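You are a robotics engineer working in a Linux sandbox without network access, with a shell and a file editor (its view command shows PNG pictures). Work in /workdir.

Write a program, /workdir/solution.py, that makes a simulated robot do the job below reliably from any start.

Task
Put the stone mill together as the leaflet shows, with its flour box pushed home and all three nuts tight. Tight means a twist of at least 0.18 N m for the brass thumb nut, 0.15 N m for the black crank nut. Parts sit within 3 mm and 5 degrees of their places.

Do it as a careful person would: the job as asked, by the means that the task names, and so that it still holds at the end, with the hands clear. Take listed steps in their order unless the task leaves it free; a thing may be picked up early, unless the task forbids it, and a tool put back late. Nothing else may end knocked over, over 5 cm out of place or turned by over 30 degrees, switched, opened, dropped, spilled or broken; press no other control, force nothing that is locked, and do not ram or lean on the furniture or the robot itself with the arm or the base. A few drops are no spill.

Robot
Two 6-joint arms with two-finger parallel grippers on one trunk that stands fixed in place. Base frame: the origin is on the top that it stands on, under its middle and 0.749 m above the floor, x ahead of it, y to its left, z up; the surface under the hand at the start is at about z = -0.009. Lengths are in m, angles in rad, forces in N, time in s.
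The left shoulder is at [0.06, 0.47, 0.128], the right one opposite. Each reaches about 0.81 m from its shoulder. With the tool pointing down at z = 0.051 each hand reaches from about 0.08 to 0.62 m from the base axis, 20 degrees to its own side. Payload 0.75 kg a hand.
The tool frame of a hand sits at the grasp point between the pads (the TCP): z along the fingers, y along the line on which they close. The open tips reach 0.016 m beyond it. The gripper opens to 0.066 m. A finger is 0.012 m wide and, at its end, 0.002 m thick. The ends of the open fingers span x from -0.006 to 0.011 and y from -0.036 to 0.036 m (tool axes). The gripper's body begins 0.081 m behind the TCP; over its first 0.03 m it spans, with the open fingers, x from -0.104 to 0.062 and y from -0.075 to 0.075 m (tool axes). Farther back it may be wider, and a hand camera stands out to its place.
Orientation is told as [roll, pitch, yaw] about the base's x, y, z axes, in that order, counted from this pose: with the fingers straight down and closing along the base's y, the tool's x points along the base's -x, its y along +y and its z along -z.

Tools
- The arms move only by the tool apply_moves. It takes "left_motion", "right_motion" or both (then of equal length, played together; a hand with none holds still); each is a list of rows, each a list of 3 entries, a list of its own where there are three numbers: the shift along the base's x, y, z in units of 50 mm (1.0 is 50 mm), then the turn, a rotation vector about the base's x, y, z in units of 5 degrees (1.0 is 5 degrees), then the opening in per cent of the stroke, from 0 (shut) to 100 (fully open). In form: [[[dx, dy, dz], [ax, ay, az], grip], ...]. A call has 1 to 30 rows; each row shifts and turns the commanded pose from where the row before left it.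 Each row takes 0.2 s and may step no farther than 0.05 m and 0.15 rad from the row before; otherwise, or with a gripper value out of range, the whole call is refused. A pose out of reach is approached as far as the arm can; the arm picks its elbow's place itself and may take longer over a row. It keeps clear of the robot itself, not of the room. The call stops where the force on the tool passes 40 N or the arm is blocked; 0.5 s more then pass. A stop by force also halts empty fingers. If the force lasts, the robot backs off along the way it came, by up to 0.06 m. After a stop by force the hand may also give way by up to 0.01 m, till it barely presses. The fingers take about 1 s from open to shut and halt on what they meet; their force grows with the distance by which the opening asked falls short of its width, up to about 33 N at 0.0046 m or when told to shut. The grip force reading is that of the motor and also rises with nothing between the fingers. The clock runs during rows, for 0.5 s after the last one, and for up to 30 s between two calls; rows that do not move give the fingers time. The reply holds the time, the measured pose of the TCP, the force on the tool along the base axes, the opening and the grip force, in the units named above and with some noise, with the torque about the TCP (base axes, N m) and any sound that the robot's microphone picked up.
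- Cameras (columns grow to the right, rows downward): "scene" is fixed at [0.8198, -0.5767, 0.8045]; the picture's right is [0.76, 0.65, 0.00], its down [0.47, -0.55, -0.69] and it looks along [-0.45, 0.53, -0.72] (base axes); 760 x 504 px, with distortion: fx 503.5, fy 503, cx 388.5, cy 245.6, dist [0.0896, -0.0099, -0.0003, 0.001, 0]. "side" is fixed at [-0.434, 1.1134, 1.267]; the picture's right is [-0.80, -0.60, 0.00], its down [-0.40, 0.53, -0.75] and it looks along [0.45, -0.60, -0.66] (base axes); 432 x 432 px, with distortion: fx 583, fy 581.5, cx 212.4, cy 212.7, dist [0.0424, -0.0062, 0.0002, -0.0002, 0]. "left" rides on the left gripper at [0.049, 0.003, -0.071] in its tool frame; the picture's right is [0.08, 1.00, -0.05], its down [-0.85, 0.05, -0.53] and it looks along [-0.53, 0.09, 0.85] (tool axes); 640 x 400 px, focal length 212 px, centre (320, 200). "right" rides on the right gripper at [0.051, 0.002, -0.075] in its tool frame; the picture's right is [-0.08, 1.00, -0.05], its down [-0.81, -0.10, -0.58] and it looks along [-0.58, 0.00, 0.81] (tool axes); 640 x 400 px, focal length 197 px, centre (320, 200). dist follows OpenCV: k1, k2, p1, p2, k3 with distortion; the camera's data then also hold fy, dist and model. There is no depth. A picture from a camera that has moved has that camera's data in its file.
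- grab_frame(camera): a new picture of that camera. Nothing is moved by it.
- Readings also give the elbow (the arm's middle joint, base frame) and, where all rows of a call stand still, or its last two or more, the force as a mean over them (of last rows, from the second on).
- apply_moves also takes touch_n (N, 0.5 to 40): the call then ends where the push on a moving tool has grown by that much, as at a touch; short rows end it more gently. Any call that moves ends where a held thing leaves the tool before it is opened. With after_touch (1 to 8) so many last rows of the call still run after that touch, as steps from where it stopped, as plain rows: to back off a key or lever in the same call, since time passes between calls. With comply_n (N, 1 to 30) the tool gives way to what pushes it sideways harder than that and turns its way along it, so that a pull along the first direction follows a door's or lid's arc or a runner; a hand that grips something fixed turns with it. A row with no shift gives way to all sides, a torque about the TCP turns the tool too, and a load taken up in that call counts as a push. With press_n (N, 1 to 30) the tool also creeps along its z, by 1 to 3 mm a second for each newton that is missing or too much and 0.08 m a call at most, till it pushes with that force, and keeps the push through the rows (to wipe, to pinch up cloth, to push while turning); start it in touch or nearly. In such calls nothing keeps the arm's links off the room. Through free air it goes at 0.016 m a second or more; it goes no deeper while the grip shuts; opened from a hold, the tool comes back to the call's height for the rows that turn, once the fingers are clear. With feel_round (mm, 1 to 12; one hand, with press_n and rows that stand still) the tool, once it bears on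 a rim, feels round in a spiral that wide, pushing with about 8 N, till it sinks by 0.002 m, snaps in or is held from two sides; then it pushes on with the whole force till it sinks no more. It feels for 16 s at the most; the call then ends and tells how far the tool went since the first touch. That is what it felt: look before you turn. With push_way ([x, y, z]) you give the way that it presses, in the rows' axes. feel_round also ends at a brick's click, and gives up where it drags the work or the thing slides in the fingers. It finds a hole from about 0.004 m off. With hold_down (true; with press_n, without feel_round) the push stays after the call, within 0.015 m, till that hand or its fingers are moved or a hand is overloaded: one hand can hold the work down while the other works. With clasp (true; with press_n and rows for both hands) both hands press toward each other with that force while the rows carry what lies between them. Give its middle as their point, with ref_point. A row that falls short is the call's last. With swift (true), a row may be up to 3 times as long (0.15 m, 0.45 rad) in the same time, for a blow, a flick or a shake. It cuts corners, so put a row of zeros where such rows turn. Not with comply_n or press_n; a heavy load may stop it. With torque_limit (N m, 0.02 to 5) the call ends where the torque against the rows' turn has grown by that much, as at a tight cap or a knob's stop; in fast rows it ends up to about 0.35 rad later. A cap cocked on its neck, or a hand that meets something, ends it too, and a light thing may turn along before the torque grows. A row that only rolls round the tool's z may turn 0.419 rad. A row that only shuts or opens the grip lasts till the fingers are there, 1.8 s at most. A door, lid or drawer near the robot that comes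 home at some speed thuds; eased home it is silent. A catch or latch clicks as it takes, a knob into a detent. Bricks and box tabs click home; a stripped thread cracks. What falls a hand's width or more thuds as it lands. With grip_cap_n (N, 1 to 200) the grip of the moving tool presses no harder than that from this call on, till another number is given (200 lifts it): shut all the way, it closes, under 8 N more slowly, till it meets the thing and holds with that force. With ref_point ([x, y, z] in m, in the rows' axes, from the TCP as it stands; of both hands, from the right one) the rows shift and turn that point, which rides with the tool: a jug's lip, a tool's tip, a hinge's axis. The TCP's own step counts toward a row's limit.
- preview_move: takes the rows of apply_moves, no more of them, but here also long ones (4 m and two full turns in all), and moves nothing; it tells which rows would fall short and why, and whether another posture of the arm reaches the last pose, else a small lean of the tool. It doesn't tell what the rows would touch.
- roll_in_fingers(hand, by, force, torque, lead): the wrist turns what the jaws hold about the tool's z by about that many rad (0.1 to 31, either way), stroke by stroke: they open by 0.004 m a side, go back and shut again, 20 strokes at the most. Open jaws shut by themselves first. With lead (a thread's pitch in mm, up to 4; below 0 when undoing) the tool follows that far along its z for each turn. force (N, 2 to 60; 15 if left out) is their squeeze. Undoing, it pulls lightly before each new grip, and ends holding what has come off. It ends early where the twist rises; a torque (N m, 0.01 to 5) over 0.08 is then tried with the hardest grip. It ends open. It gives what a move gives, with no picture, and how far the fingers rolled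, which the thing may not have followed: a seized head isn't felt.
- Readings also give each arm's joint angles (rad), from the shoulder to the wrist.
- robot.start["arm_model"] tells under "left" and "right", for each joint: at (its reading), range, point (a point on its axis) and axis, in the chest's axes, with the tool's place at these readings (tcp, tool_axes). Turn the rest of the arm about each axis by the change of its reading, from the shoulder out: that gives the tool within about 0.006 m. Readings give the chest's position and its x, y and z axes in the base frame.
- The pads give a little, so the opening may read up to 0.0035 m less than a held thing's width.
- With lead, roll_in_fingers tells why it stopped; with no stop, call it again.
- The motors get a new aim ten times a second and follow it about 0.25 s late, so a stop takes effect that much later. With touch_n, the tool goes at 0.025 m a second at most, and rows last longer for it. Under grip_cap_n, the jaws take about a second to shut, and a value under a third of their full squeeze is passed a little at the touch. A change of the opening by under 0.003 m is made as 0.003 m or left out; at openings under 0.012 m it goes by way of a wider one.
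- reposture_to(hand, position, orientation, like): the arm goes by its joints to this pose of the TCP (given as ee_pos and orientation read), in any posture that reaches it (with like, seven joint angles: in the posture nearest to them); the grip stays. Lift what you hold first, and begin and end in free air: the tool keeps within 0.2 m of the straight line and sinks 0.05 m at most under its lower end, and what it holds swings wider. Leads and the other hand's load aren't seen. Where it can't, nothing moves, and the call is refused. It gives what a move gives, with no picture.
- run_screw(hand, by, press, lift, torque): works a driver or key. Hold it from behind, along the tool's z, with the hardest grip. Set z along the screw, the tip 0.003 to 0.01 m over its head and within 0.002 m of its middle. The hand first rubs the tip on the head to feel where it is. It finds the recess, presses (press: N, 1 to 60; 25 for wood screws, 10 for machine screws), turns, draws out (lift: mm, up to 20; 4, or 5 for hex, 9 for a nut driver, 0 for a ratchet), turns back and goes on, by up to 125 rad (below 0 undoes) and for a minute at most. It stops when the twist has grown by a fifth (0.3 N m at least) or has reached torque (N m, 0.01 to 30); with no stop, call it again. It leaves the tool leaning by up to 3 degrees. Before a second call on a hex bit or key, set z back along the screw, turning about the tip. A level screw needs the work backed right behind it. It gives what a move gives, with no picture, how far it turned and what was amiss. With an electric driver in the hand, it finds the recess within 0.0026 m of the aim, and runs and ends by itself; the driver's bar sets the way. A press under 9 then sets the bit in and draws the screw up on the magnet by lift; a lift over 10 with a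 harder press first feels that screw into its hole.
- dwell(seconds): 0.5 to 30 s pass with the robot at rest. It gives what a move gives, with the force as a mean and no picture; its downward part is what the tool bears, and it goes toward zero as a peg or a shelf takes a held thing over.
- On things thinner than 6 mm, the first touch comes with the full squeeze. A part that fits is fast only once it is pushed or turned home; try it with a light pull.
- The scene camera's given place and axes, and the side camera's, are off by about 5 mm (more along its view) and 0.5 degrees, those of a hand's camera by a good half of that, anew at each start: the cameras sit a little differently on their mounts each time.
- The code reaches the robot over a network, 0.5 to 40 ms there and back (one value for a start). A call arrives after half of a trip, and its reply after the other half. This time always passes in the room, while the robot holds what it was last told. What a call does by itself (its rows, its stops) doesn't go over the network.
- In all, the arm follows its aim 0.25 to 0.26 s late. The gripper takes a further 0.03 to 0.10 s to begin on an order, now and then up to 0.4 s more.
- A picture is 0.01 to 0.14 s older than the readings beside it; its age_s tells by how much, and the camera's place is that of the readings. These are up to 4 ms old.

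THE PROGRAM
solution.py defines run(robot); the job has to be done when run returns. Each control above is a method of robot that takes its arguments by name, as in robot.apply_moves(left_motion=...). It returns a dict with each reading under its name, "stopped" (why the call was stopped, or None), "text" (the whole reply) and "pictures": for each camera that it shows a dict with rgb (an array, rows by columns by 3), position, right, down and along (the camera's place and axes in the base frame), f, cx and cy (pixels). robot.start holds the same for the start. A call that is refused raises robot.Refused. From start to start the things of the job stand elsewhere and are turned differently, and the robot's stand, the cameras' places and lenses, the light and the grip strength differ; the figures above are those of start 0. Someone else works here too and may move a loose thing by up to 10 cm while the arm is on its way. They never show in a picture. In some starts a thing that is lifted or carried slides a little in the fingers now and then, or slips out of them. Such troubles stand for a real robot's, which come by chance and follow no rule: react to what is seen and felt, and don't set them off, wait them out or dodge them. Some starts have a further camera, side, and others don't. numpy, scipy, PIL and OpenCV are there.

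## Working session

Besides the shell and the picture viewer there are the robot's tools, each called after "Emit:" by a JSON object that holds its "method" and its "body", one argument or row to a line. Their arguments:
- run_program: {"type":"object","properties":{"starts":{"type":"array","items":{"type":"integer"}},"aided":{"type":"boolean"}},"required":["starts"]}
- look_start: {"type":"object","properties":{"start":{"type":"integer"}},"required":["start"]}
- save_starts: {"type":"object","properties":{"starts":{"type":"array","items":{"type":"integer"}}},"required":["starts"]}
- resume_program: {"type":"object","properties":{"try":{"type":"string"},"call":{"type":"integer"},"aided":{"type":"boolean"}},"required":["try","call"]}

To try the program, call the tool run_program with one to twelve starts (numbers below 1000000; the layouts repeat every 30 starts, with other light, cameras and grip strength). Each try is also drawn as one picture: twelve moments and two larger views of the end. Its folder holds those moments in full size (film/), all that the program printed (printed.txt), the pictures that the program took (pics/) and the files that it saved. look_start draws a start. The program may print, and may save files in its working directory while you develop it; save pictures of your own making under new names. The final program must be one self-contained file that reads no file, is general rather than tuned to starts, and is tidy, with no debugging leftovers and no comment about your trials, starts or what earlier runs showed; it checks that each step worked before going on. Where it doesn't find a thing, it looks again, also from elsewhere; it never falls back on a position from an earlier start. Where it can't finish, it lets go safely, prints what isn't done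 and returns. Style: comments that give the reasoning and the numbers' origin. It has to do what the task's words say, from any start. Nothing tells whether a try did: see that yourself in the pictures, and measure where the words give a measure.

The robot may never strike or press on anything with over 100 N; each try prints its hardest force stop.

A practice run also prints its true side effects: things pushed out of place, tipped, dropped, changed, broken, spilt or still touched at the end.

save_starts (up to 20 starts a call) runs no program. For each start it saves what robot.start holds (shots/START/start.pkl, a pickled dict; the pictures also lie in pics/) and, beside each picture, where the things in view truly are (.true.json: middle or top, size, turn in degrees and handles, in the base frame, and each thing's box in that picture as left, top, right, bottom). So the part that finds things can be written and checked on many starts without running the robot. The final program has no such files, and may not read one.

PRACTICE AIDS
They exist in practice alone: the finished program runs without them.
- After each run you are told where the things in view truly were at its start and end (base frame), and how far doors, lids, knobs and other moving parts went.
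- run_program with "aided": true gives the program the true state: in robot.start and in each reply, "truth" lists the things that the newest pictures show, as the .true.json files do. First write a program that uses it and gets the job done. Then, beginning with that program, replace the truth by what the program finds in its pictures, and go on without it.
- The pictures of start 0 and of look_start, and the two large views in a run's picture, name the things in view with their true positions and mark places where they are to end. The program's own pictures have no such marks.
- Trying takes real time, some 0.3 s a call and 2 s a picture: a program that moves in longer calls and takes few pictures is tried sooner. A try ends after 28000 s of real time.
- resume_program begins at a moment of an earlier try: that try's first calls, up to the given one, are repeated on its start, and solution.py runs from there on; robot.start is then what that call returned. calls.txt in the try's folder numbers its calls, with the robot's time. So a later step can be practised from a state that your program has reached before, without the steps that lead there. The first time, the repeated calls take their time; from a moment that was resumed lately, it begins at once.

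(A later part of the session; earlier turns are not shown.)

View /workdir/view/a.png

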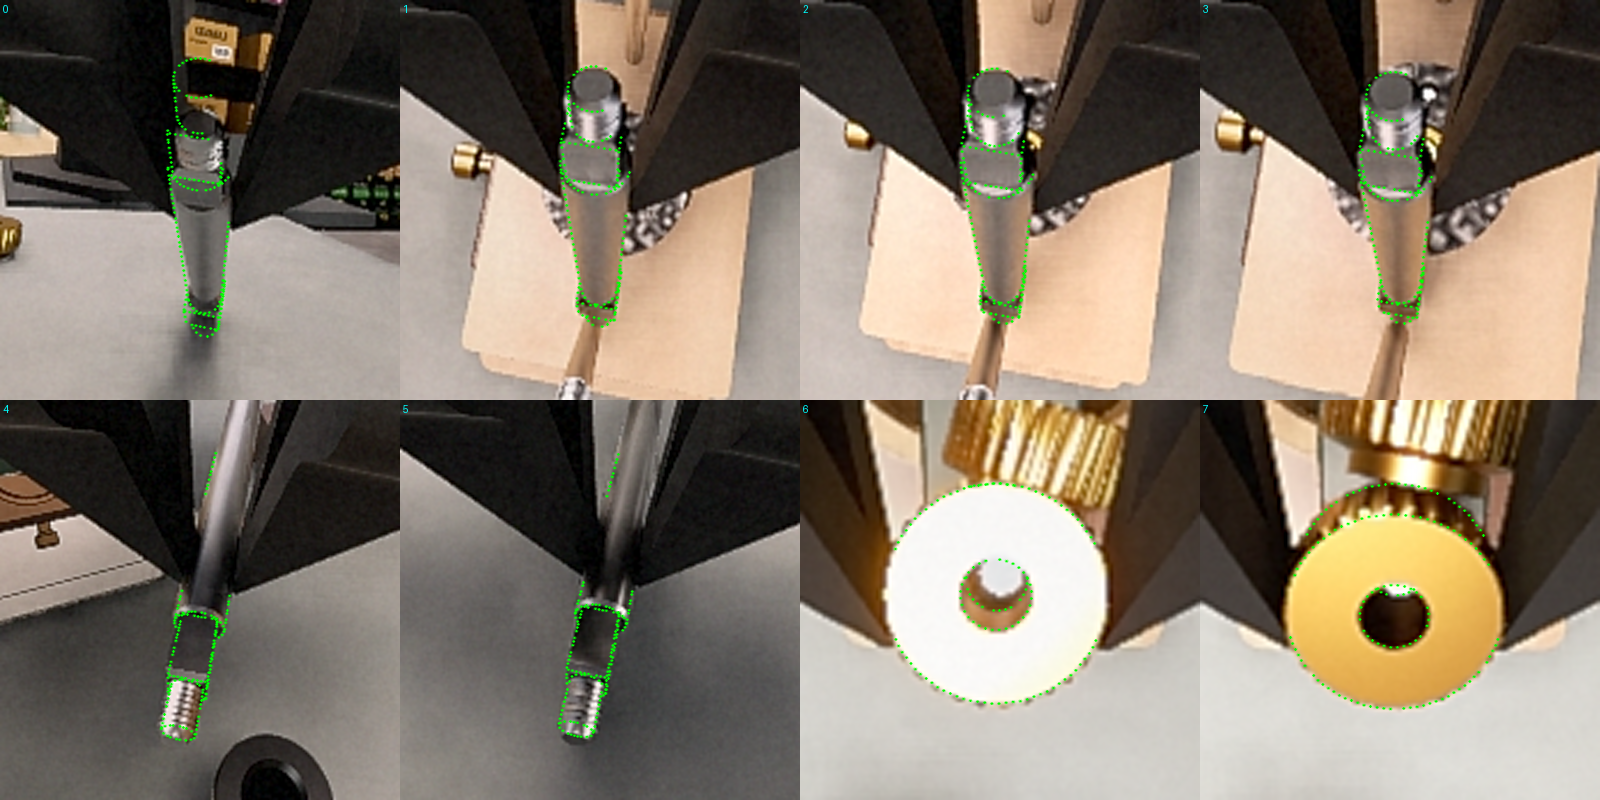

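```bash
cd /workdir && wc -l src/*.py && cat src/a_geometry.py src/b_parts.py
```

```text
   237 src/a_geometry.py
   146 src/b_parts.py
   242 src/c_vision.py
   340 src/d_arm.py
   198 src/e_bench.py
   156 src/f_mill.py
   213 src/g_survey.py
   189 src/h_plans.py
   161 src/i_hands.py
   166 src/j_fit.py
    89 src/k_box.py
   177 src/l_nuts.py
   203 src/m_job.py
  2517 total
import contextlib
import functools
import itertools

import cv2
import numpy as np
from scipy import ndimage
from scipy.optimize import least_squares, linear_sum_assignment
from scipy.sparse.csgraph import dijkstra
from scipy.spatial.transform import Rotation

MM = 0.001
DEG = np.pi / 180
UP = np.array([0.0, 0.0, 1.0])


# ======================================================================================
# Poses (4 x 4 matrices) and solids
# ======================================================================================

def make_pose(axes, origin):
    """This and the next four also work on stacks of poses."""
    pose = np.zeros(np.broadcast_shapes(np.shape(axes)[:-2], np.shape(origin)[:-1]) + (4, 4))
    pose[..., :3, :3], pose[..., :3, 3], pose[..., 3, 3] = axes, origin, 1
    return pose


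def shift(x=0.0, y=0.0, z=0.0):
    return make_pose(np.eye(3), np.stack(np.broadcast_arrays(x, y, z), -1))


def turn(axis, angle):
    """Rotation about the x (0), y (1) or z (2) axis."""
    i, j = (axis + 1) % 3, (axis + 2) % 3
    pose = np.tile(np.eye(4), np.shape(angle) + (1, 1))
    pose[..., i, i] = pose[..., j, j] = np.cos(angle)
    pose[..., j, i], pose[..., i, j] = np.sin(angle), -np.sin(angle)
    return pose


def inverse(pose):
    axes = np.swapaxes(pose[..., :3, :3], -1, -2)
    return make_pose(axes, -(axes @ pose[..., :3, 3:])[..., 0])


def apply(pose, points):
    origin = pose[..., None, :3, 3] if np.ndim(points) > 1 else pose[..., :3, 3]
    return np.asarray(points) @ np.swapaxes(pose[..., :3, :3], -1, -2) + origin


def combinations(*choices):
    """Flat arrays that hold every combination of the choices."""
    return [values.ravel() for values in np.meshgrid(*choices, indexing="ij")]


def nudged(pose, step):
    """The pose shifted by step[:3] and turned about its own origin by step[3:] (base axes)."""
    axes = cv2.Rodrigues(np.array(step[3:], float))[0] @ pose[:3, :3]
    return make_pose(axes, pose[:3, 3] + step[:3])


def step_between(start, end):
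    """The step for which nudged(start, step) is end."""
    rotation = Rotation.from_matrix(end[:3, :3] @ start[:3, :3].T).as_rotvec()
    return np.r_[end[:3, 3] - start[:3, 3], rotation]


def heading(pose):
    return np.arctan2(pose[..., 1, 0] - pose[..., 0, 1], pose[..., 0, 0] + pose[..., 1, 1])


def lean(pose):
    return np.arccos(np.clip(pose[..., 2, 2], -1, 1))


def wrap(angle, period=2 * np.pi):
    return (angle + period / 2) % period - period / 2


def norm(vectors):
    return np.linalg.norm(vectors, axis=-1)


def unit(vectors):
    return vectors / np.maximum(norm(vectors), 1e-12)[..., None]


def outline(circles, sides):
    """Corners of the convex outline round circles (x, y, r), listed anticlockwise."""
    circles = np.array(circles, float)
    if len(circles) == 1:
        arcs = [np.arange(sides) * 2 * np.pi / sides]
    else:
        gap = np.roll(circles, -1, 0) - circles
        leave = np.arctan2(gap[:, 1], gap[:, 0]) - np.arccos(-gap[:, 2] / norm(gap[:, :2]))
        spans = (leave - np.roll(leave, 1)) % (2 * np.pi)
        arcs = [np.linspace(end - span, end, 2 + int(span * sides / 7) if r else 1)
                for end, span, r in zip(leave, spans, circles[:, 2])]
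    return np.vstack([[x, y] + r * np.c_[np.cos(a), np.sin(a)]
                      for (x, y, r), a in zip(circles, arcs)])


def disc(radius, x=0.0, y=0.0):
    return [(x, y, radius)]


def oblong(x0, x1, y0, y1, r=0.0):
    return [(x1 - r, y0 + r, r), (x1 - r, y1 - r, r), (x0 + r, y1 - r, r), (x0 + r, y0 + r, r)]


def square(half, r=0.0):
    return oblong(-half, half, -half, half, r)


class Prism:
    """A convex piece between an outline at z0 and the same (or a top) outline at z1."""

    def __init__(self, circles, z0, z1, top=None, sides=24, frame=np.eye(4)):
        low, high = outline(circles, sides), outline(top or circles, sides)
        n = len(low)
        self.corners = apply(frame, np.r_[np.c_[low, [z0] * n], np.c_[high, [z1] * n]])
        low, high = self.corners[:n], self.corners[n:]
        walls = unit(np.cross(np.roll(low, -1, 0) - low, high - low))
        self.normals = np.vstack([walls, -frame[:3, 2], frame[:3, 2]])
        self.offsets = np.sum(self.normals * np.vstack([low, low[0], high[0]]), 1)
        self.middle = self.corners.mean(0)
        self.radius = norm(self.corners - self.middle).max()
        i, j = np.arange(n), (np.arange(n) + 1) % n
        # One row an edge: its two corners, then its two faces.
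        self.edges = np.vstack([np.c_[i, j, i, [n] * n], np.c_[i + n, j + n, i, [n + 1] * n],
                                np.c_[j, j + n, i, j]])

    def distance(self, points):
        """Below 0 inside. Outside: to the farthest face's plane, then along it to the face."""
        heights = points @ self.normals.T - self.offsets
        face, height = heights.argmax(-1), heights.max(-1)
        cosines = self.normals @ self.normals.T
        sines = np.sqrt(np.maximum(1 - cosines ** 2, 1e-4))
        aside = ((heights - height[..., None] * cosines[face]) / sines[face]).max(-1)
        return np.where(height > 0, np.hypot(height, aside), height)

    def crossing(self, eye, rays):
        """Where the rays enter and leave the piece, as shares of their length."""
        slope = rays @ self.normals.T
        share = (self.offsets - self.normals @ eye) / np.where(slope == 0, 1e-12, slope)
        return (np.where(slope < 0, share, 0).max(1).clip(0, None),
                np.where(slope >= 0, share, 1).min(1).clip(None, 1))


def rod(radius, z0, z1, x=0.0, y=0.0, top=None, **options):
    """An upright cylinder, or a cone if its top has another radius."""
    options.setdefault("sides", 16 if radius < 9 else 24 if radius < 20 else 40)
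    return Prism(disc(radius, x, y), z0, z1, top=top and disc(top, x, y), **options)


class Shape:
    """Convex pieces less convex holes, in mm, with points along all edges that can show."""

    def __init__(self, pieces, holes=(), spacing=1.0):
        self.pieces, self.holes = list(pieces), list(holes)
        self.corners = np.vstack([piece.corners for piece in self.pieces])
        self.low, self.high = self.corners.min(0), self.corners.max(0)
        self.middle = (self.low + self.high) / 2
        self.radius = norm(self.corners - self.middle).max()
        rows = []
        for prism in self.pieces + self.holes:
            a, b = prism.corners[prism.edges[:, 0]], prism.corners[prism.edges[:, 1]]
            count = np.ceil(norm(b - a) / spacing).astype(int).clip(1, None)
            k = np.repeat(np.arange(len(a)), count)
            share = np.concatenate([(np.arange(c) + 0.5) / c for c in count])[:, None]
            rows.append(np.hstack([a[k] + share * (b - a)[k], (b - a)[k] / count[k, None],
                                   prism.normals[prism.edges[k, 2]],
                                   prism.normals[prism.edges[k, 3]]]))
        rows = np.vstack(rows)
        rows = rows[np.abs(self.distance(rows[:, :3])) < 0.05]
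        # A small ring round an edge lies half inside the solid where the surface is smooth;
        # such an edge shows only as an outline. Clearly more or less than half is a crease.
        across = np.cross(unit(rows[:, 3:6]), rows[:, 6:9])
        inside = sum(self.distance(rows[:, :3] + 0.3 * (np.cos(a) * across
                                                        + np.sin(a) * rows[:, 6:9])) < 0
                     for a in (np.arange(12) + 0.5) * np.pi / 6)
        keep = (inside > 0) & (inside < 12)
        self.points, self.tangents, self.face_a, self.face_b = np.hsplit(rows[keep], 4)
        self.crease = np.abs(inside[keep] - 6) >= 2

    def distance(self, points):
        distance = np.min([piece.distance(points) for piece in self.pieces], 0)
        for hole in self.holes:
            distance = np.maximum(distance, -hole.distance(points))
        return distance

    def hides(self, eye, points):
        """Which points have more than 0.7 mm of this solid between them and the eye."""
        rays = points - eye
        hidden = np.zeros(len(points), bool)
        for piece in self.pieces:
            near = np.flatnonzero(~hidden & (norm(np.cross(unit(rays), piece.middle - eye))
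                                             < piece.radius))
            enter, leave = piece.crossing(eye, rays[near])
            near, enter, leave = (values[leave > enter] for values in (near, enter, leave))
            if len(near):
                solid = leave - enter
                for hole in self.holes:
                    start, end = hole.crossing(eye, rays[near])
                    solid -= (np.minimum(end, leave) - np.maximum(start, enter)).clip(0, None)
                hidden[near] = solid * norm(rays[near]) > 0.7
        return hidden


class Body:
    """A shape at a pose; scale is the thing's size over the shape's."""

    def __init__(self, name, shape, pose, scale=1.0):
        self.name, self.shape, self.pose, self.scale = name, shape, pose, scale

    def at(self, pose):
        return Body(self.name, self.shape, pose, self.scale)

    def to_world(self, points):
        return apply(self.pose, np.asarray(points) * self.scale * MM)

    def to_shape(self, points):
        return (points - self.pose[:3, 3]) @ self.pose[:3, :3] / (self.scale * MM)

    @property
    def middle(self):
        return self.to_world(self.shape.middle)

    @property
    def radius(self):
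        return self.shape.radius * self.scale * MM

    def distance(self, points):
        return self.shape.distance(self.to_shape(points)) * self.scale * MM

    def hides(self, eye, points):
        return self.shape.hides(self.to_shape(eye), self.to_shape(points))


# ======================================================================================
# The mill's parts and the leaflet's order
# ======================================================================================
# Sizes are in mm, measured by fitting these solids to close pictures. A mill is some percent
# larger or smaller as a whole; that scale is measured on its base.

# The room that the robot keeps free round its mast, which leans back, and round an arm's foot.
MAST = Shape([rod(52, -10, 45), rod(52, 45, 90, top=35), Prism(oblong(-190, -50, -90, 90), 550, 760),
              rod(35, 0, 530, frame=shift(z=60) @ turn(1, -19 * DEG))], spacing=100)
ARM_FOOT = Shape([Prism(oblong(-180, 100, -100, 100), -10, 12), rod(110, 12, 80),
                  rod(110, 80, 130, top=60), rod(60, 130, 165)], spacing=100)
LEAFLET = Shape([Prism(oblong(-210, 210, -96, 96), 0, 265, top=oblong(-210, 210, 48, 96))],
                spacing=20)  # with its stand
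SHEET_FRAME = shift(0, -95, 1.4) @ turn(0, 61.1 * DEG)
SHEET = Shape([Prism(oblong(-210, 210, 0, 300), -2, 0, frame=SHEET_FRAME)], spacing=4)


def bore(radius, z0, z1, x=0.0, y=0.0, top=None):
    return rod(radius, z0 - 0.01, z1 + 0.01, x, y, top)


def pair(make, radius, z0, z1, y):
    return [make(radius, z0, z1, 0, -y), make(radius, z0, z1, 0, y)]


# The mill's frame: under the middle of the base, the studs along y, the box's opening at -x.
FRONT, DECK, STUD, STUD_TIP = -49.5, 65.5, 56.0, 171.5
BASE = Shape([Prism(oblong(-52.2, 57.1, -76.1, 76.1, 4.5), 49.7, DECK, sides=12),
              Prism(oblong(-55.2, 59.9, -100, 100, 8.3), 0, 7.5, sides=16),
              Prism(oblong(FRONT, 54.8, -73.9, 73.9), 7.5, 49.7),
              *pair(rod, 3.95, DECK, 169.5, STUD), *pair(rod, 3.1, 169.5, STUD_TIP, STUD),
              *pair(rod, 2.65, DECK, DECK + 7, 20.1)],
             [bore(10.3, DECK - 12, DECK), Prism(oblong(FRONT - 0.01, 46, -41.5, 41.5), 7.5, 49.7)],
             spacing=1.5)
KNOB = shift(z=22) @ turn(1, -np.pi / 2)
SHAPES = {
    "box": Shape([Prism(oblong(0, 92, -40, 40), 0, 38.5), Prism(oblong(-8, 0, -47, 47), 0, 40),
                  rod(3, 8, 20, frame=KNOB), rod(8.7, 20, 30.3, frame=KNOB)],
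                 [Prism(oblong(4.2, 87.8, -35.8, 35.8), 4.8, 38.51)], spacing=1.5),
    "bush": Shape([rod(9.65, 0, 21.4), rod(9.65, 21.4, 24, top=9.15)],
                  [bore(5.3, 3, 22.4), bore(5.3, 22.4, 24, top=6.75)]),
    "bed": Shape([rod(29, 0, 16)], [bore(10.55, 0, 16), *pair(bore, 3.25, 0, 16, 20)]),
    "spindle": Shape([rod(4.9, 0, 22), Prism(square(5.2), 22, 43), rod(4.9, 43, 129),
                      Prism(square(3.35), 129, 141), rod(2.8, 141, 148.4)], spacing=0.7),
    "runner": Shape([rod(29, 0, 19)],
                    [Prism(square(5.6), -0.01, 19.01), *pair(bore, 3.65, 0, 19, 13.5)]),
    "casing": Shape([rod(39.8, 0, 44), Prism([(0, -STUD, 12), (0, STUD, 12)], 0, 44)],
                    [bore(33.1, 0, 44), *pair(bore, 4.65, 0, 44, STUD)]),
    "hopper": Shape([rod(37.2, 7.5, 43, top=42), rod(30.1, 0, 7.5)],
                    [bore(35.2, 21.3, 43, top=36.8), rod(16.9, 2.5, 21.3, top=35.2, sides=40),
                     rod(16.9, -0.01, 2.51, sides=40)]),
    "pillar": Shape([rod(9.7, 0, 44)], [bore(5.2, 0, 44)]),
    "bridge": Shape([Prism([(0, -STUD, 11.5), (0, 0, 13.6), (0, STUD, 11.5), (0, 0, 13.6)], 0, 10)],
                    [bore(5.8, 0, 10), *pair(bore, 4.9, 0, 10, STUD)]),
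    "thumb nut": Shape([rod(13, 3.5, 15.1, top=12.8), rod(8.7, 0, 3.5)], [bore(4.15, 0, 15.1)]),
    "crank": Shape([Prism([(0, 0, 12), (78, 0, 9)], 0, 12), rod(5.85, 12, 31, 78, top=11.4, sides=24),
                    rod(11.4, 31, 46, 78, top=12), rod(12, 46, 52, 78, top=8)],
                   [Prism(square(3.7), -0.01, 12.01)]),
    "crank nut": Shape([rod(12.45, 3.5, 15.3), rod(12.45, 15.3, 18.5, top=10.9), rod(7.6, 0, 3.5)],
                       [bore(3.2, 0, 12)]),
    "block": Shape([Prism(square(30, 4), 0, 26, sides=12)], [bore(5.6, 4, 26)], spacing=1.5),
}
# How many equal looks a part has in a full turn; 24 stands for round.
LOOKS = {"box": 1, "crank": 1, "bed": 2, "casing": 2, "bridge": 2, "runner": 2, "spindle": 4,
         "block": 4, "bush": 24, "hopper": 24, "pillar": 24, "thumb nut": 24, "crank nut": 24}
MATERIALS = {"pillar": 1, "crank nut": 1, "bridge": 2, "bed": 3, "runner": 3, "spindle": 3}
STONES = ("bed", "runner")
TURNING = ("spindle", "runner", "crank", "crank nut")
# How else than upright a part can come to lie after a fall, where that makes a difference.
SIDE, HEAD = turn(1, 90 * DEG), turn(1, 180 * DEG)
TOPPLED = {"bush": [SIDE, HEAD], "thumb nut": [SIDE, HEAD], "crank nut": [SIDE, HEAD],
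           "pillar": [SIDE], "spindle": [SIDE, turn(1, 78 * DEG), turn(1, 102 * DEG)],
           "hopper": [turn(1, 82 * DEG), HEAD],
           "crank": [turn(0, 88 * DEG), turn(0, -88 * DEG)]}


def laid_down(name, scale, axes=np.eye(4)):
    """A part that is turned like axes and lies on z = 0 with its middle over the origin."""
    part = Body(name, SHAPES[name], axes, scale)
    lowest = part.to_world(part.shape.corners)[:, 2].min()
    return part.at(shift(*-part.middle[:2], -lowest) @ axes)


def ways_to_lie(name, scale):
    upright = [] if name == "spindle" else [np.eye(4)]  # it stands only in its block
    return [laid_down(name, scale, axes) for axes in upright + TOPPLED.get(name, [])]


class Hold:
    """A way to hold a part: the pads' middle, the width between them, the turns of all that
    about an upright axis (at 0 the fingers close along the part's y), the leans of the wall
    held, and what it costs where the part hangs less steadily from it."""

    def __init__(self, point, width, turns=range(0, 180, 15), slants=(0,), cost=0.0, axis=0.0):
        self.point, self.width, self.turns, self.slants = point, width, turns, slants
        self.cost, self.axis = cost, axis


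RELAY_ONLY = 6  # the cost of a hold that is good enough only for shifting a part on the table
BY_KNOB = [Hold((-25, 0, 22), 17.4, [0], range(-45, 46, 15))]
BY_HANDLE = [Hold((0, 0, 39), 23.5, [-15, 0, 15], axis=78)]
HOLDS = {
    "box": [Hold((0, 1.9, 33), 12.2, [90]), Hold((0, -89.9, 32), 4.2, [90], cost=2),
            *(Hold((x, y, 32), 4.2, [0], cost=1) for x in (30, 50) for y in (-37.9, 37.9))],
    "bush": [Hold((0, 0, 19), 20), Hold((0, 0, 10), 20, cost=RELAY_ONLY)],
    "bed": [Hold((0, 0, 9), 58)],
    "spindle": [Hold((0, 0, 115), 9.8), *(Hold((0, 0, z), 9.8, cost=RELAY_ONLY) for z in (55, 85))],
    "runner": [Hold((0, 0, 11), 58)],
    "casing": [Hold((0, 36.45, 39), 6.7, [90, 270]), Hold((51, 0, 30), 24, [90, 270], cost=1),
               Hold((0, 36.45, 39), 6.7, [65, 115, 245, 295], cost=0.3)],
    "hopper": [Hold((0, 38.4, 33), 4.6, range(0, 360, 15), [-6]),
               Hold((0, 38.9, 39), 5, range(0, 360, 15), [-6], cost=0.5),
               Hold((0, 23.5, 1), 13.2, range(0, 360, 30), cost=RELAY_ONLY)],
    "pillar": [Hold((0, 0, 35), 20)],
    "bridge": [Hold((0, 0, 7), 28, [90]), Hold((28, 0, 7), 25.8, [90, 270], cost=3)],
    "thumb nut": [Hold((0, 0, 10), 26)],
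    "crank": [Hold((28, 0, 7.5), 22, [0]), Hold((0, 0, 39), 23.5, cost=RELAY_ONLY, axis=78)],
    "crank nut": [Hold((0, 0, 11), 25)],
}


class Seat:
    """A part's place in the mill's frame. Its gates are the heights at which its foot meets
    something that it has to slide over or into; those above the studs are on the spindle."""

    def __init__(self, name, place, gates, yaw=0.0):
        self.name, self.place, self.gates, self.yaw = name, place, gates, yaw
        self.screwed = name.endswith("nut")
        self.rest = gates[0] if self.screwed else place[2]  # where it comes to lie by itself


FOOT = 56.5  # of the spindle
SPINDLE_TIP = FOOT + 148.4
SEATS = [Seat("box", (FRONT, 0, 7.5), []), Seat("bush", (0, 0, DECK - 12), [DECK]),
         Seat("bed", (0, 0, DECK), [DECK + 12, DECK + 8]), Seat("spindle", (0, 0, FOOT), [DECK + 12]),
         Seat("runner", (0, 0, DECK + 16), [SPINDLE_TIP, FOOT + 141, FOOT + 129, FOOT + 43]),
         Seat("casing", (0, 0, DECK), [STUD_TIP, 158, DECK + 35]),
         Seat("hopper", (0, 0, DECK + 36.5), [DECK + 44]),
         *(Seat("pillar", (0, y, DECK + 44), [STUD_TIP]) for y in (-STUD, STUD)),
         Seat("bridge", (0, 0, DECK + 88), [SPINDLE_TIP, FOOT + 141, FOOT + 129, STUD_TIP]),
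         *(Seat("thumb nut", (0, y, DECK + 98), [STUD_TIP]) for y in (-STUD, STUD)),
         Seat("crank", (0, 0, FOOT + 129), [SPINDLE_TIP, FOOT + 141], -np.pi / 2),
         Seat("crank nut", (0, 0, FOOT + 141), [SPINDLE_TIP])]
LANE = Shape([Prism(oblong(FRONT - 150, FRONT, -58, 58), 0, 60)], spacing=100)
```

```bash
cd /workdir && cat src/c_vision.py
```

```text
# ======================================================================================
# Pictures, and fitting a solid's edges to them
# ======================================================================================

def ramp(values, low, high):
    return np.clip((values - low) / (high - low), 0, 1)


def blur(image, spread):
    return cv2.GaussianBlur(np.float32(image), (0, 0), spread)


class View:
    """A picture with its camera; blockers are solids known to stand in the way."""

    def __init__(self, picture, pose=None, blockers=()):
        self.picture = picture
        axes = np.c_[picture["right"], picture["down"], picture["along"]]
        told = make_pose(Rotation.from_matrix(axes).as_matrix(), picture["position"])
        self.pose = told if pose is None else pose
        self.focal = np.array([picture["f"], picture.get("fy", picture["f"])])
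        self.centre = np.array([picture["cx"], picture["cy"]]) - 0.5  # to array indices
        self.lens = picture.get("dist", (0, 0))[:2]
        self.size = np.array(picture["rgb"].shape[1::-1])
        self.blockers = list(blockers)

    @property
    def eye(self):
        return self.pose[:3, 3]

    @property
    @functools.lru_cache(6)  # a few at a time: they are large
    def smooth(self):
        return blur(self.picture["rgb"], 0.6)

    def project(self, points):
        local = (points - self.eye) @ self.pose[:3, :3]
        flat = local[..., :2] / np.maximum(local[..., 2:], 1e-4)
        r2 = np.sum(flat ** 2, -1, keepdims=True).clip(0, 2)
        return flat * (1 + self.lens[0] * r2 + self.lens[1] * r2 ** 2) * self.focal + self.centre

    def rays(self, pixels):
        flat = bent = (pixels - self.centre) / self.focal
        for _ in range(4):
            r2 = np.sum(flat ** 2, -1, keepdims=True)
            flat = bent / (1 + self.lens[0] * r2 + self.lens[1] * r2 ** 2)
        return unit(np.concatenate([flat, np.ones_like(flat[..., :1])], -1)) @ self.pose[:3, :3].T

    def sample(self, pixels, image=None):
        pixels = np.asarray(pixels, np.float32)
        image = self.smooth if image is None else image
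        grid = pixels.reshape(len(pixels), -1, 2)
        values = cv2.remap(image, grid, None, cv2.INTER_LINEAR, borderMode=cv2.BORDER_REPLICATE)
        return values.reshape(pixels.shape[:-1] + image.shape[2:])

    def shows(self, points, others=()):
        pixels = self.project(points)
        shown = np.all((pixels > 3) & (pixels < self.size - 4), 1)
        for body in self.blockers + list(others):
            aside = norm(np.cross(unit(points - self.eye), body.middle - self.eye))
            near = shown & (aside < body.radius)
            if near.any():
                shown[near] = ~body.hides(self.eye, points[near])
        return shown

    def edges(self, body, others=(), gap=2.0):
        """Points and directions (base frame) of the body's visible edges, some pixels apart."""
        shape = body.shape
        sight = body.to_shape(self.eye) - shape.points
        rim = np.sum(shape.face_a * sight, 1) * np.sum(shape.face_b * sight, 1) < 0
        points = body.to_world(shape.points[shape.crease | rim])
        along = shape.tangents[shape.crease | rim] @ body.pose[:3, :3].T * body.scale * MM
        length = norm(self.project(points + along) - self.project(points)).clip(0, gap)
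        keep = np.diff(np.floor(np.cumsum(length) / gap), prepend=0) > 0
        keep[keep] = self.shows(points[keep], [body, *others])
        return points[keep], unit(along[keep])

    def gradients(self):
        """The strength and the direction of the edge at each pixel, both from 0 to 255."""
        gx, gy = (cv2.Sobel(self.smooth, cv2.CV_32F, i, 1 - i, scale=1 / 8) for i in (1, 0))
        xx, xy, yy, light = (cv2.transform(colours, np.ones((1, 3)))
                             for colours in (gx * gx, gx * gy, gy * gy, self.smooth))
        return (np.uint8(255 * edge_strength(np.sqrt(xx + yy), light / 3)),
                np.uint8(cv2.phase(xx - yy, 2 * xy) * 255 / (2 * np.pi)))

    @property
    @functools.lru_cache(8)
    def edge_maps(self):
        """How clear an edge of each of 12 directions lies within 2 px of each pixel."""
        strength, direction = self.gradients
        shares = np.cos(2 * np.pi * (np.arange(0.5, 256) / 255 - np.arange(12)[:, None] / 12))
        maps = (cv2.multiply(strength, cv2.LUT(direction, share), scale=1 / 255)
                for share in np.uint8(255 * shares.clip(0) ** 4))
        return np.array([cv2.blur(cv2.dilate(edges, None), (3, 3)) for edges in maps])

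    def edge_cells(self, points, along):
        """The nearest pixel and the direction's number for points on edges."""
        pixels = self.project(points)
        du, dv = np.moveaxis(self.project(points + 1e-4 * along) - pixels, -1, 0)
        return np.round(pixels).astype(int), np.round(np.arctan2(du, -dv) * 12 / np.pi).astype(int) % 12

    def move_scores(self, points, along, moves):
        """The mean edge map under the points, for each of many small moves of them."""
        pixels, bins = self.edge_cells(apply(moves, points), along @ inverse(moves)[:, :3, :3])
        u, v = np.moveaxis(pixels.clip(0, self.size - 1), -1, 0)
        return self.edge_maps[bins, v, u].sum(-1) / (255 * max(len(points), 1))

    def shift_scores(self, points, along, reach):
        """The mean edge map under the points, for every shift of the picture up to reach."""
        pixels, bins = self.edge_cells(points, along)
        scores = np.zeros((2 * reach + 1,) * 2, np.float32)
        for (u, v), k in zip(pixels - reach, bins):
            patch = self.edge_maps[k][max(v, 0):v + 2 * reach + 1, max(u, 0):u + 2 * reach + 1]
            scores[max(-v, 0):, max(-u, 0):][:patch.shape[0], :patch.shape[1]] += patch
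        return scores / (255 * max(len(points), 1))

    def contrast(self, points, along, reach):
        """The change of colour across edges, every half pixel out to reach on both sides."""
        pixels = self.project(points)
        lengthwise = unit(self.project(points + 1e-4 * along) - pixels)
        across = lengthwise[:, ::-1] * [1, -1]
        offsets = np.arange(-2 * reach - 2, 2 * reach + 3) / 2
        line = pixels[:, None] + offsets[:, None] * across[:, None]
        colour = sum(self.sample(line + k * lengthwise[:, None]) for k in (-1, 0, 1)) / 3
        change = norm(colour[:, 2:] - colour[:, :-2])
        return offsets[1:-1], across, change, colour[:, 1:-1].mean(2)


def edge_strength(change, brightness):
    """0 to 1; a step of about 5 % of the local brightness a pixel counts half."""
    return change ** 2 / (change ** 2 + (3 + 0.06 * brightness) ** 2)


def match_edges(view, points, along, spread):
    """For each edge point: pixels to the likeliest edge in the picture, its weight, and how
    that distance changes as the point moves."""
    offsets, across, change, brightness = view.contrast(points, along, int(2.5 * spread) + 4)
    before, here, after = change[:, 6:-8], change[:, 7:-7], change[:, 8:-6]
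    # Sharpened pictures ring beside a strong edge; such side peaks aren't edges.
    strongest = ndimage.maximum_filter1d(change, 9, axis=1)[:, 7:-7]
    peak = (here >= before) & (here > after) & (here > 0.45 * strongest)
    place = offsets[7:-7] + 0.25 * (before - after) / np.minimum(before + after - 2 * here, -1e-6)
    # A true edge has a calm side; a stone's speckles have none.
    unrest = ndimage.uniform_filter1d(change, 7, axis=1)
    clear = (here - 1.2 * np.minimum(unrest[:, :-14], unrest[:, 14:])).clip(0)
    weight = peak * edge_strength(clear, brightness[:, 7:-7]) * np.exp(-0.5 * (place / spread) ** 2)
    best = np.arange(len(points)), weight.argmax(1)
    pixels = view.project(points)
    slope = np.stack([np.sum((view.project(points + 1e-5 * axis) - pixels) * across, 1) / 1e-5
                      for axis in np.eye(3)], 1)
    return np.where(weight[best] > 0, place[best], 0), weight[best], slope


class Fit:
    """A fitted pose, the share of the edges that the pictures bear out, and the pictures'
    information (inverse covariance) on a step of that pose."""

    def __init__(self, pose, support=0.0, count=0, information=np.zeros((6, 6))):
        self.pose, self.support, self.count, self.information = pose, support, count, information


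def fit_pose(views, bodies, leeway, others=(), spreads=(3, 2, 1.3, 0.8), prior=None, pivot=None):
    """Move bodies (as one) till their edges lie on the pictures'. leeway is the standard
    deviation of three shifts, and of three turns about the pivot, from the first one's prior."""
    start = pose = bodies[0].pose
    prior = start if prior is None else prior
    freedoms = np.eye(6)
    if pivot is not None:
        freedoms[:3, 3:] = np.cross(prior[:3, 3] - pivot, np.eye(3)).T
    stiffness = freedoms.T @ np.diag(1 / np.maximum(leeway, 1e-6) ** 2) @ freedoms
    for k, spread in enumerate(spreads):
        if k in (0, len(spreads) - 2):  # what is visible changes little on the way
            moved = [body.at(pose @ inverse(start) @ body.pose) for body in bodies]
            seen = []
            for view in views:
                found = [view.edges(body, [*others, *(b for b in moved if b is not body)])
                         for body in moved]
                points, along = (np.vstack(part) for part in zip(*found))
                if len(points):
                    seen.append((view, apply(inverse(pose), points), along @ pose[:3, :3]))
            if sum(len(points) for _, points, _ in seen) < 6:
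                return Fit(start)
        for _ in range(3):
            rows = []
            for view, points, along in seen:
                arm = points @ pose[:3, :3].T
                miss, weight, slope = match_edges(view, arm + pose[:3, 3],
                                                  along @ pose[:3, :3].T, spread)
                rows.append(np.c_[miss, weight, slope, np.cross(arm, slope)])
            rows = np.vstack(rows)
            # Neighbouring points err together, so each counts as being good to 1.5 px only.
            weighted = rows[:, 2:] * rows[:, 1:2] / max(spread, 1.5) ** 2
            information = weighted.T @ rows[:, 2:]
            pull = weighted.T @ rows[:, 0] + stiffness @ step_between(pose, prior)
            pose = nudged(pose, np.linalg.solve(information + stiffness, pull))
    return Fit(pose, rows[:, 1].mean(), len(rows), information)


def search(views, body, poses, reach, slop=0.0, others=()):
    """Slide the body from each pose over the table by up to reach. Gives (score, pose) for the
    best place of each, best first. Each picture may be off by slop, in m at the body."""
    steps = np.linspace(-reach, reach, 2 * int(reach / 0.001) + 1)
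    moves = np.transpose(combinations(steps, steps, [0]))
    results = []
    for pose in poses:
        total, weights = np.zeros(len(moves)), 2.0  # a few points alone must not win
        for view in views:
            points, along = view.edges(body.at(pose), others, gap=3.5)
            if len(points) > 5:
                middle = points.mean(0)
                pixels = np.round(view.project(middle + moves) - view.project(middle)).astype(int)
                play = int(slop * view.focal[0] / norm(middle - view.eye))
                span = min(np.abs(pixels).max() + play, 90)
                scores = ndimage.maximum_filter(view.shift_scores(points, along, span), 2 * play + 1)
                column, row = (pixels + span).clip(0, 2 * span).T
                total += np.sqrt(len(points)) * scores[row, column]
                weights += np.sqrt(len(points))
        results.append((total.max() / weights, shift(*moves[total.argmax()]) @ pose))
    return sorted(results, key=lambda result: -result[0])


def sight_search(view, body, reach):
    """The body's pose that suits a picture whose camera may be turned by some degrees."""
    def swung(pose, step):
        return nudged(shift(*view.eye), step) @ shift(*-view.eye) @ pose

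    best, sight = (0.0, body.pose), body.middle - view.eye
    for roll, zoom in itertools.product(np.arange(-6, 7, 2) * DEG, (-0.06, -0.02, 0.02, 0.06)):
        pose = swung(body.pose, np.r_[zoom * sight, roll * unit(sight)])
        for span in (reach, 8):
            points, along = view.edges(body.at(pose), gap=5)
            if len(points) < 20:
                break
            _, score, _, peak = cv2.minMaxLoc(view.shift_scores(points, along, span))
            seen = view.rays(view.project(points.mean(0)) + peak - span)
            pose = swung(pose, np.r_[0, 0, 0, np.cross(unit(points.mean(0) - view.eye), seen)])
        else:
            best = max(best, (score, pose), key=lambda result: result[0])
    return best[1]
```

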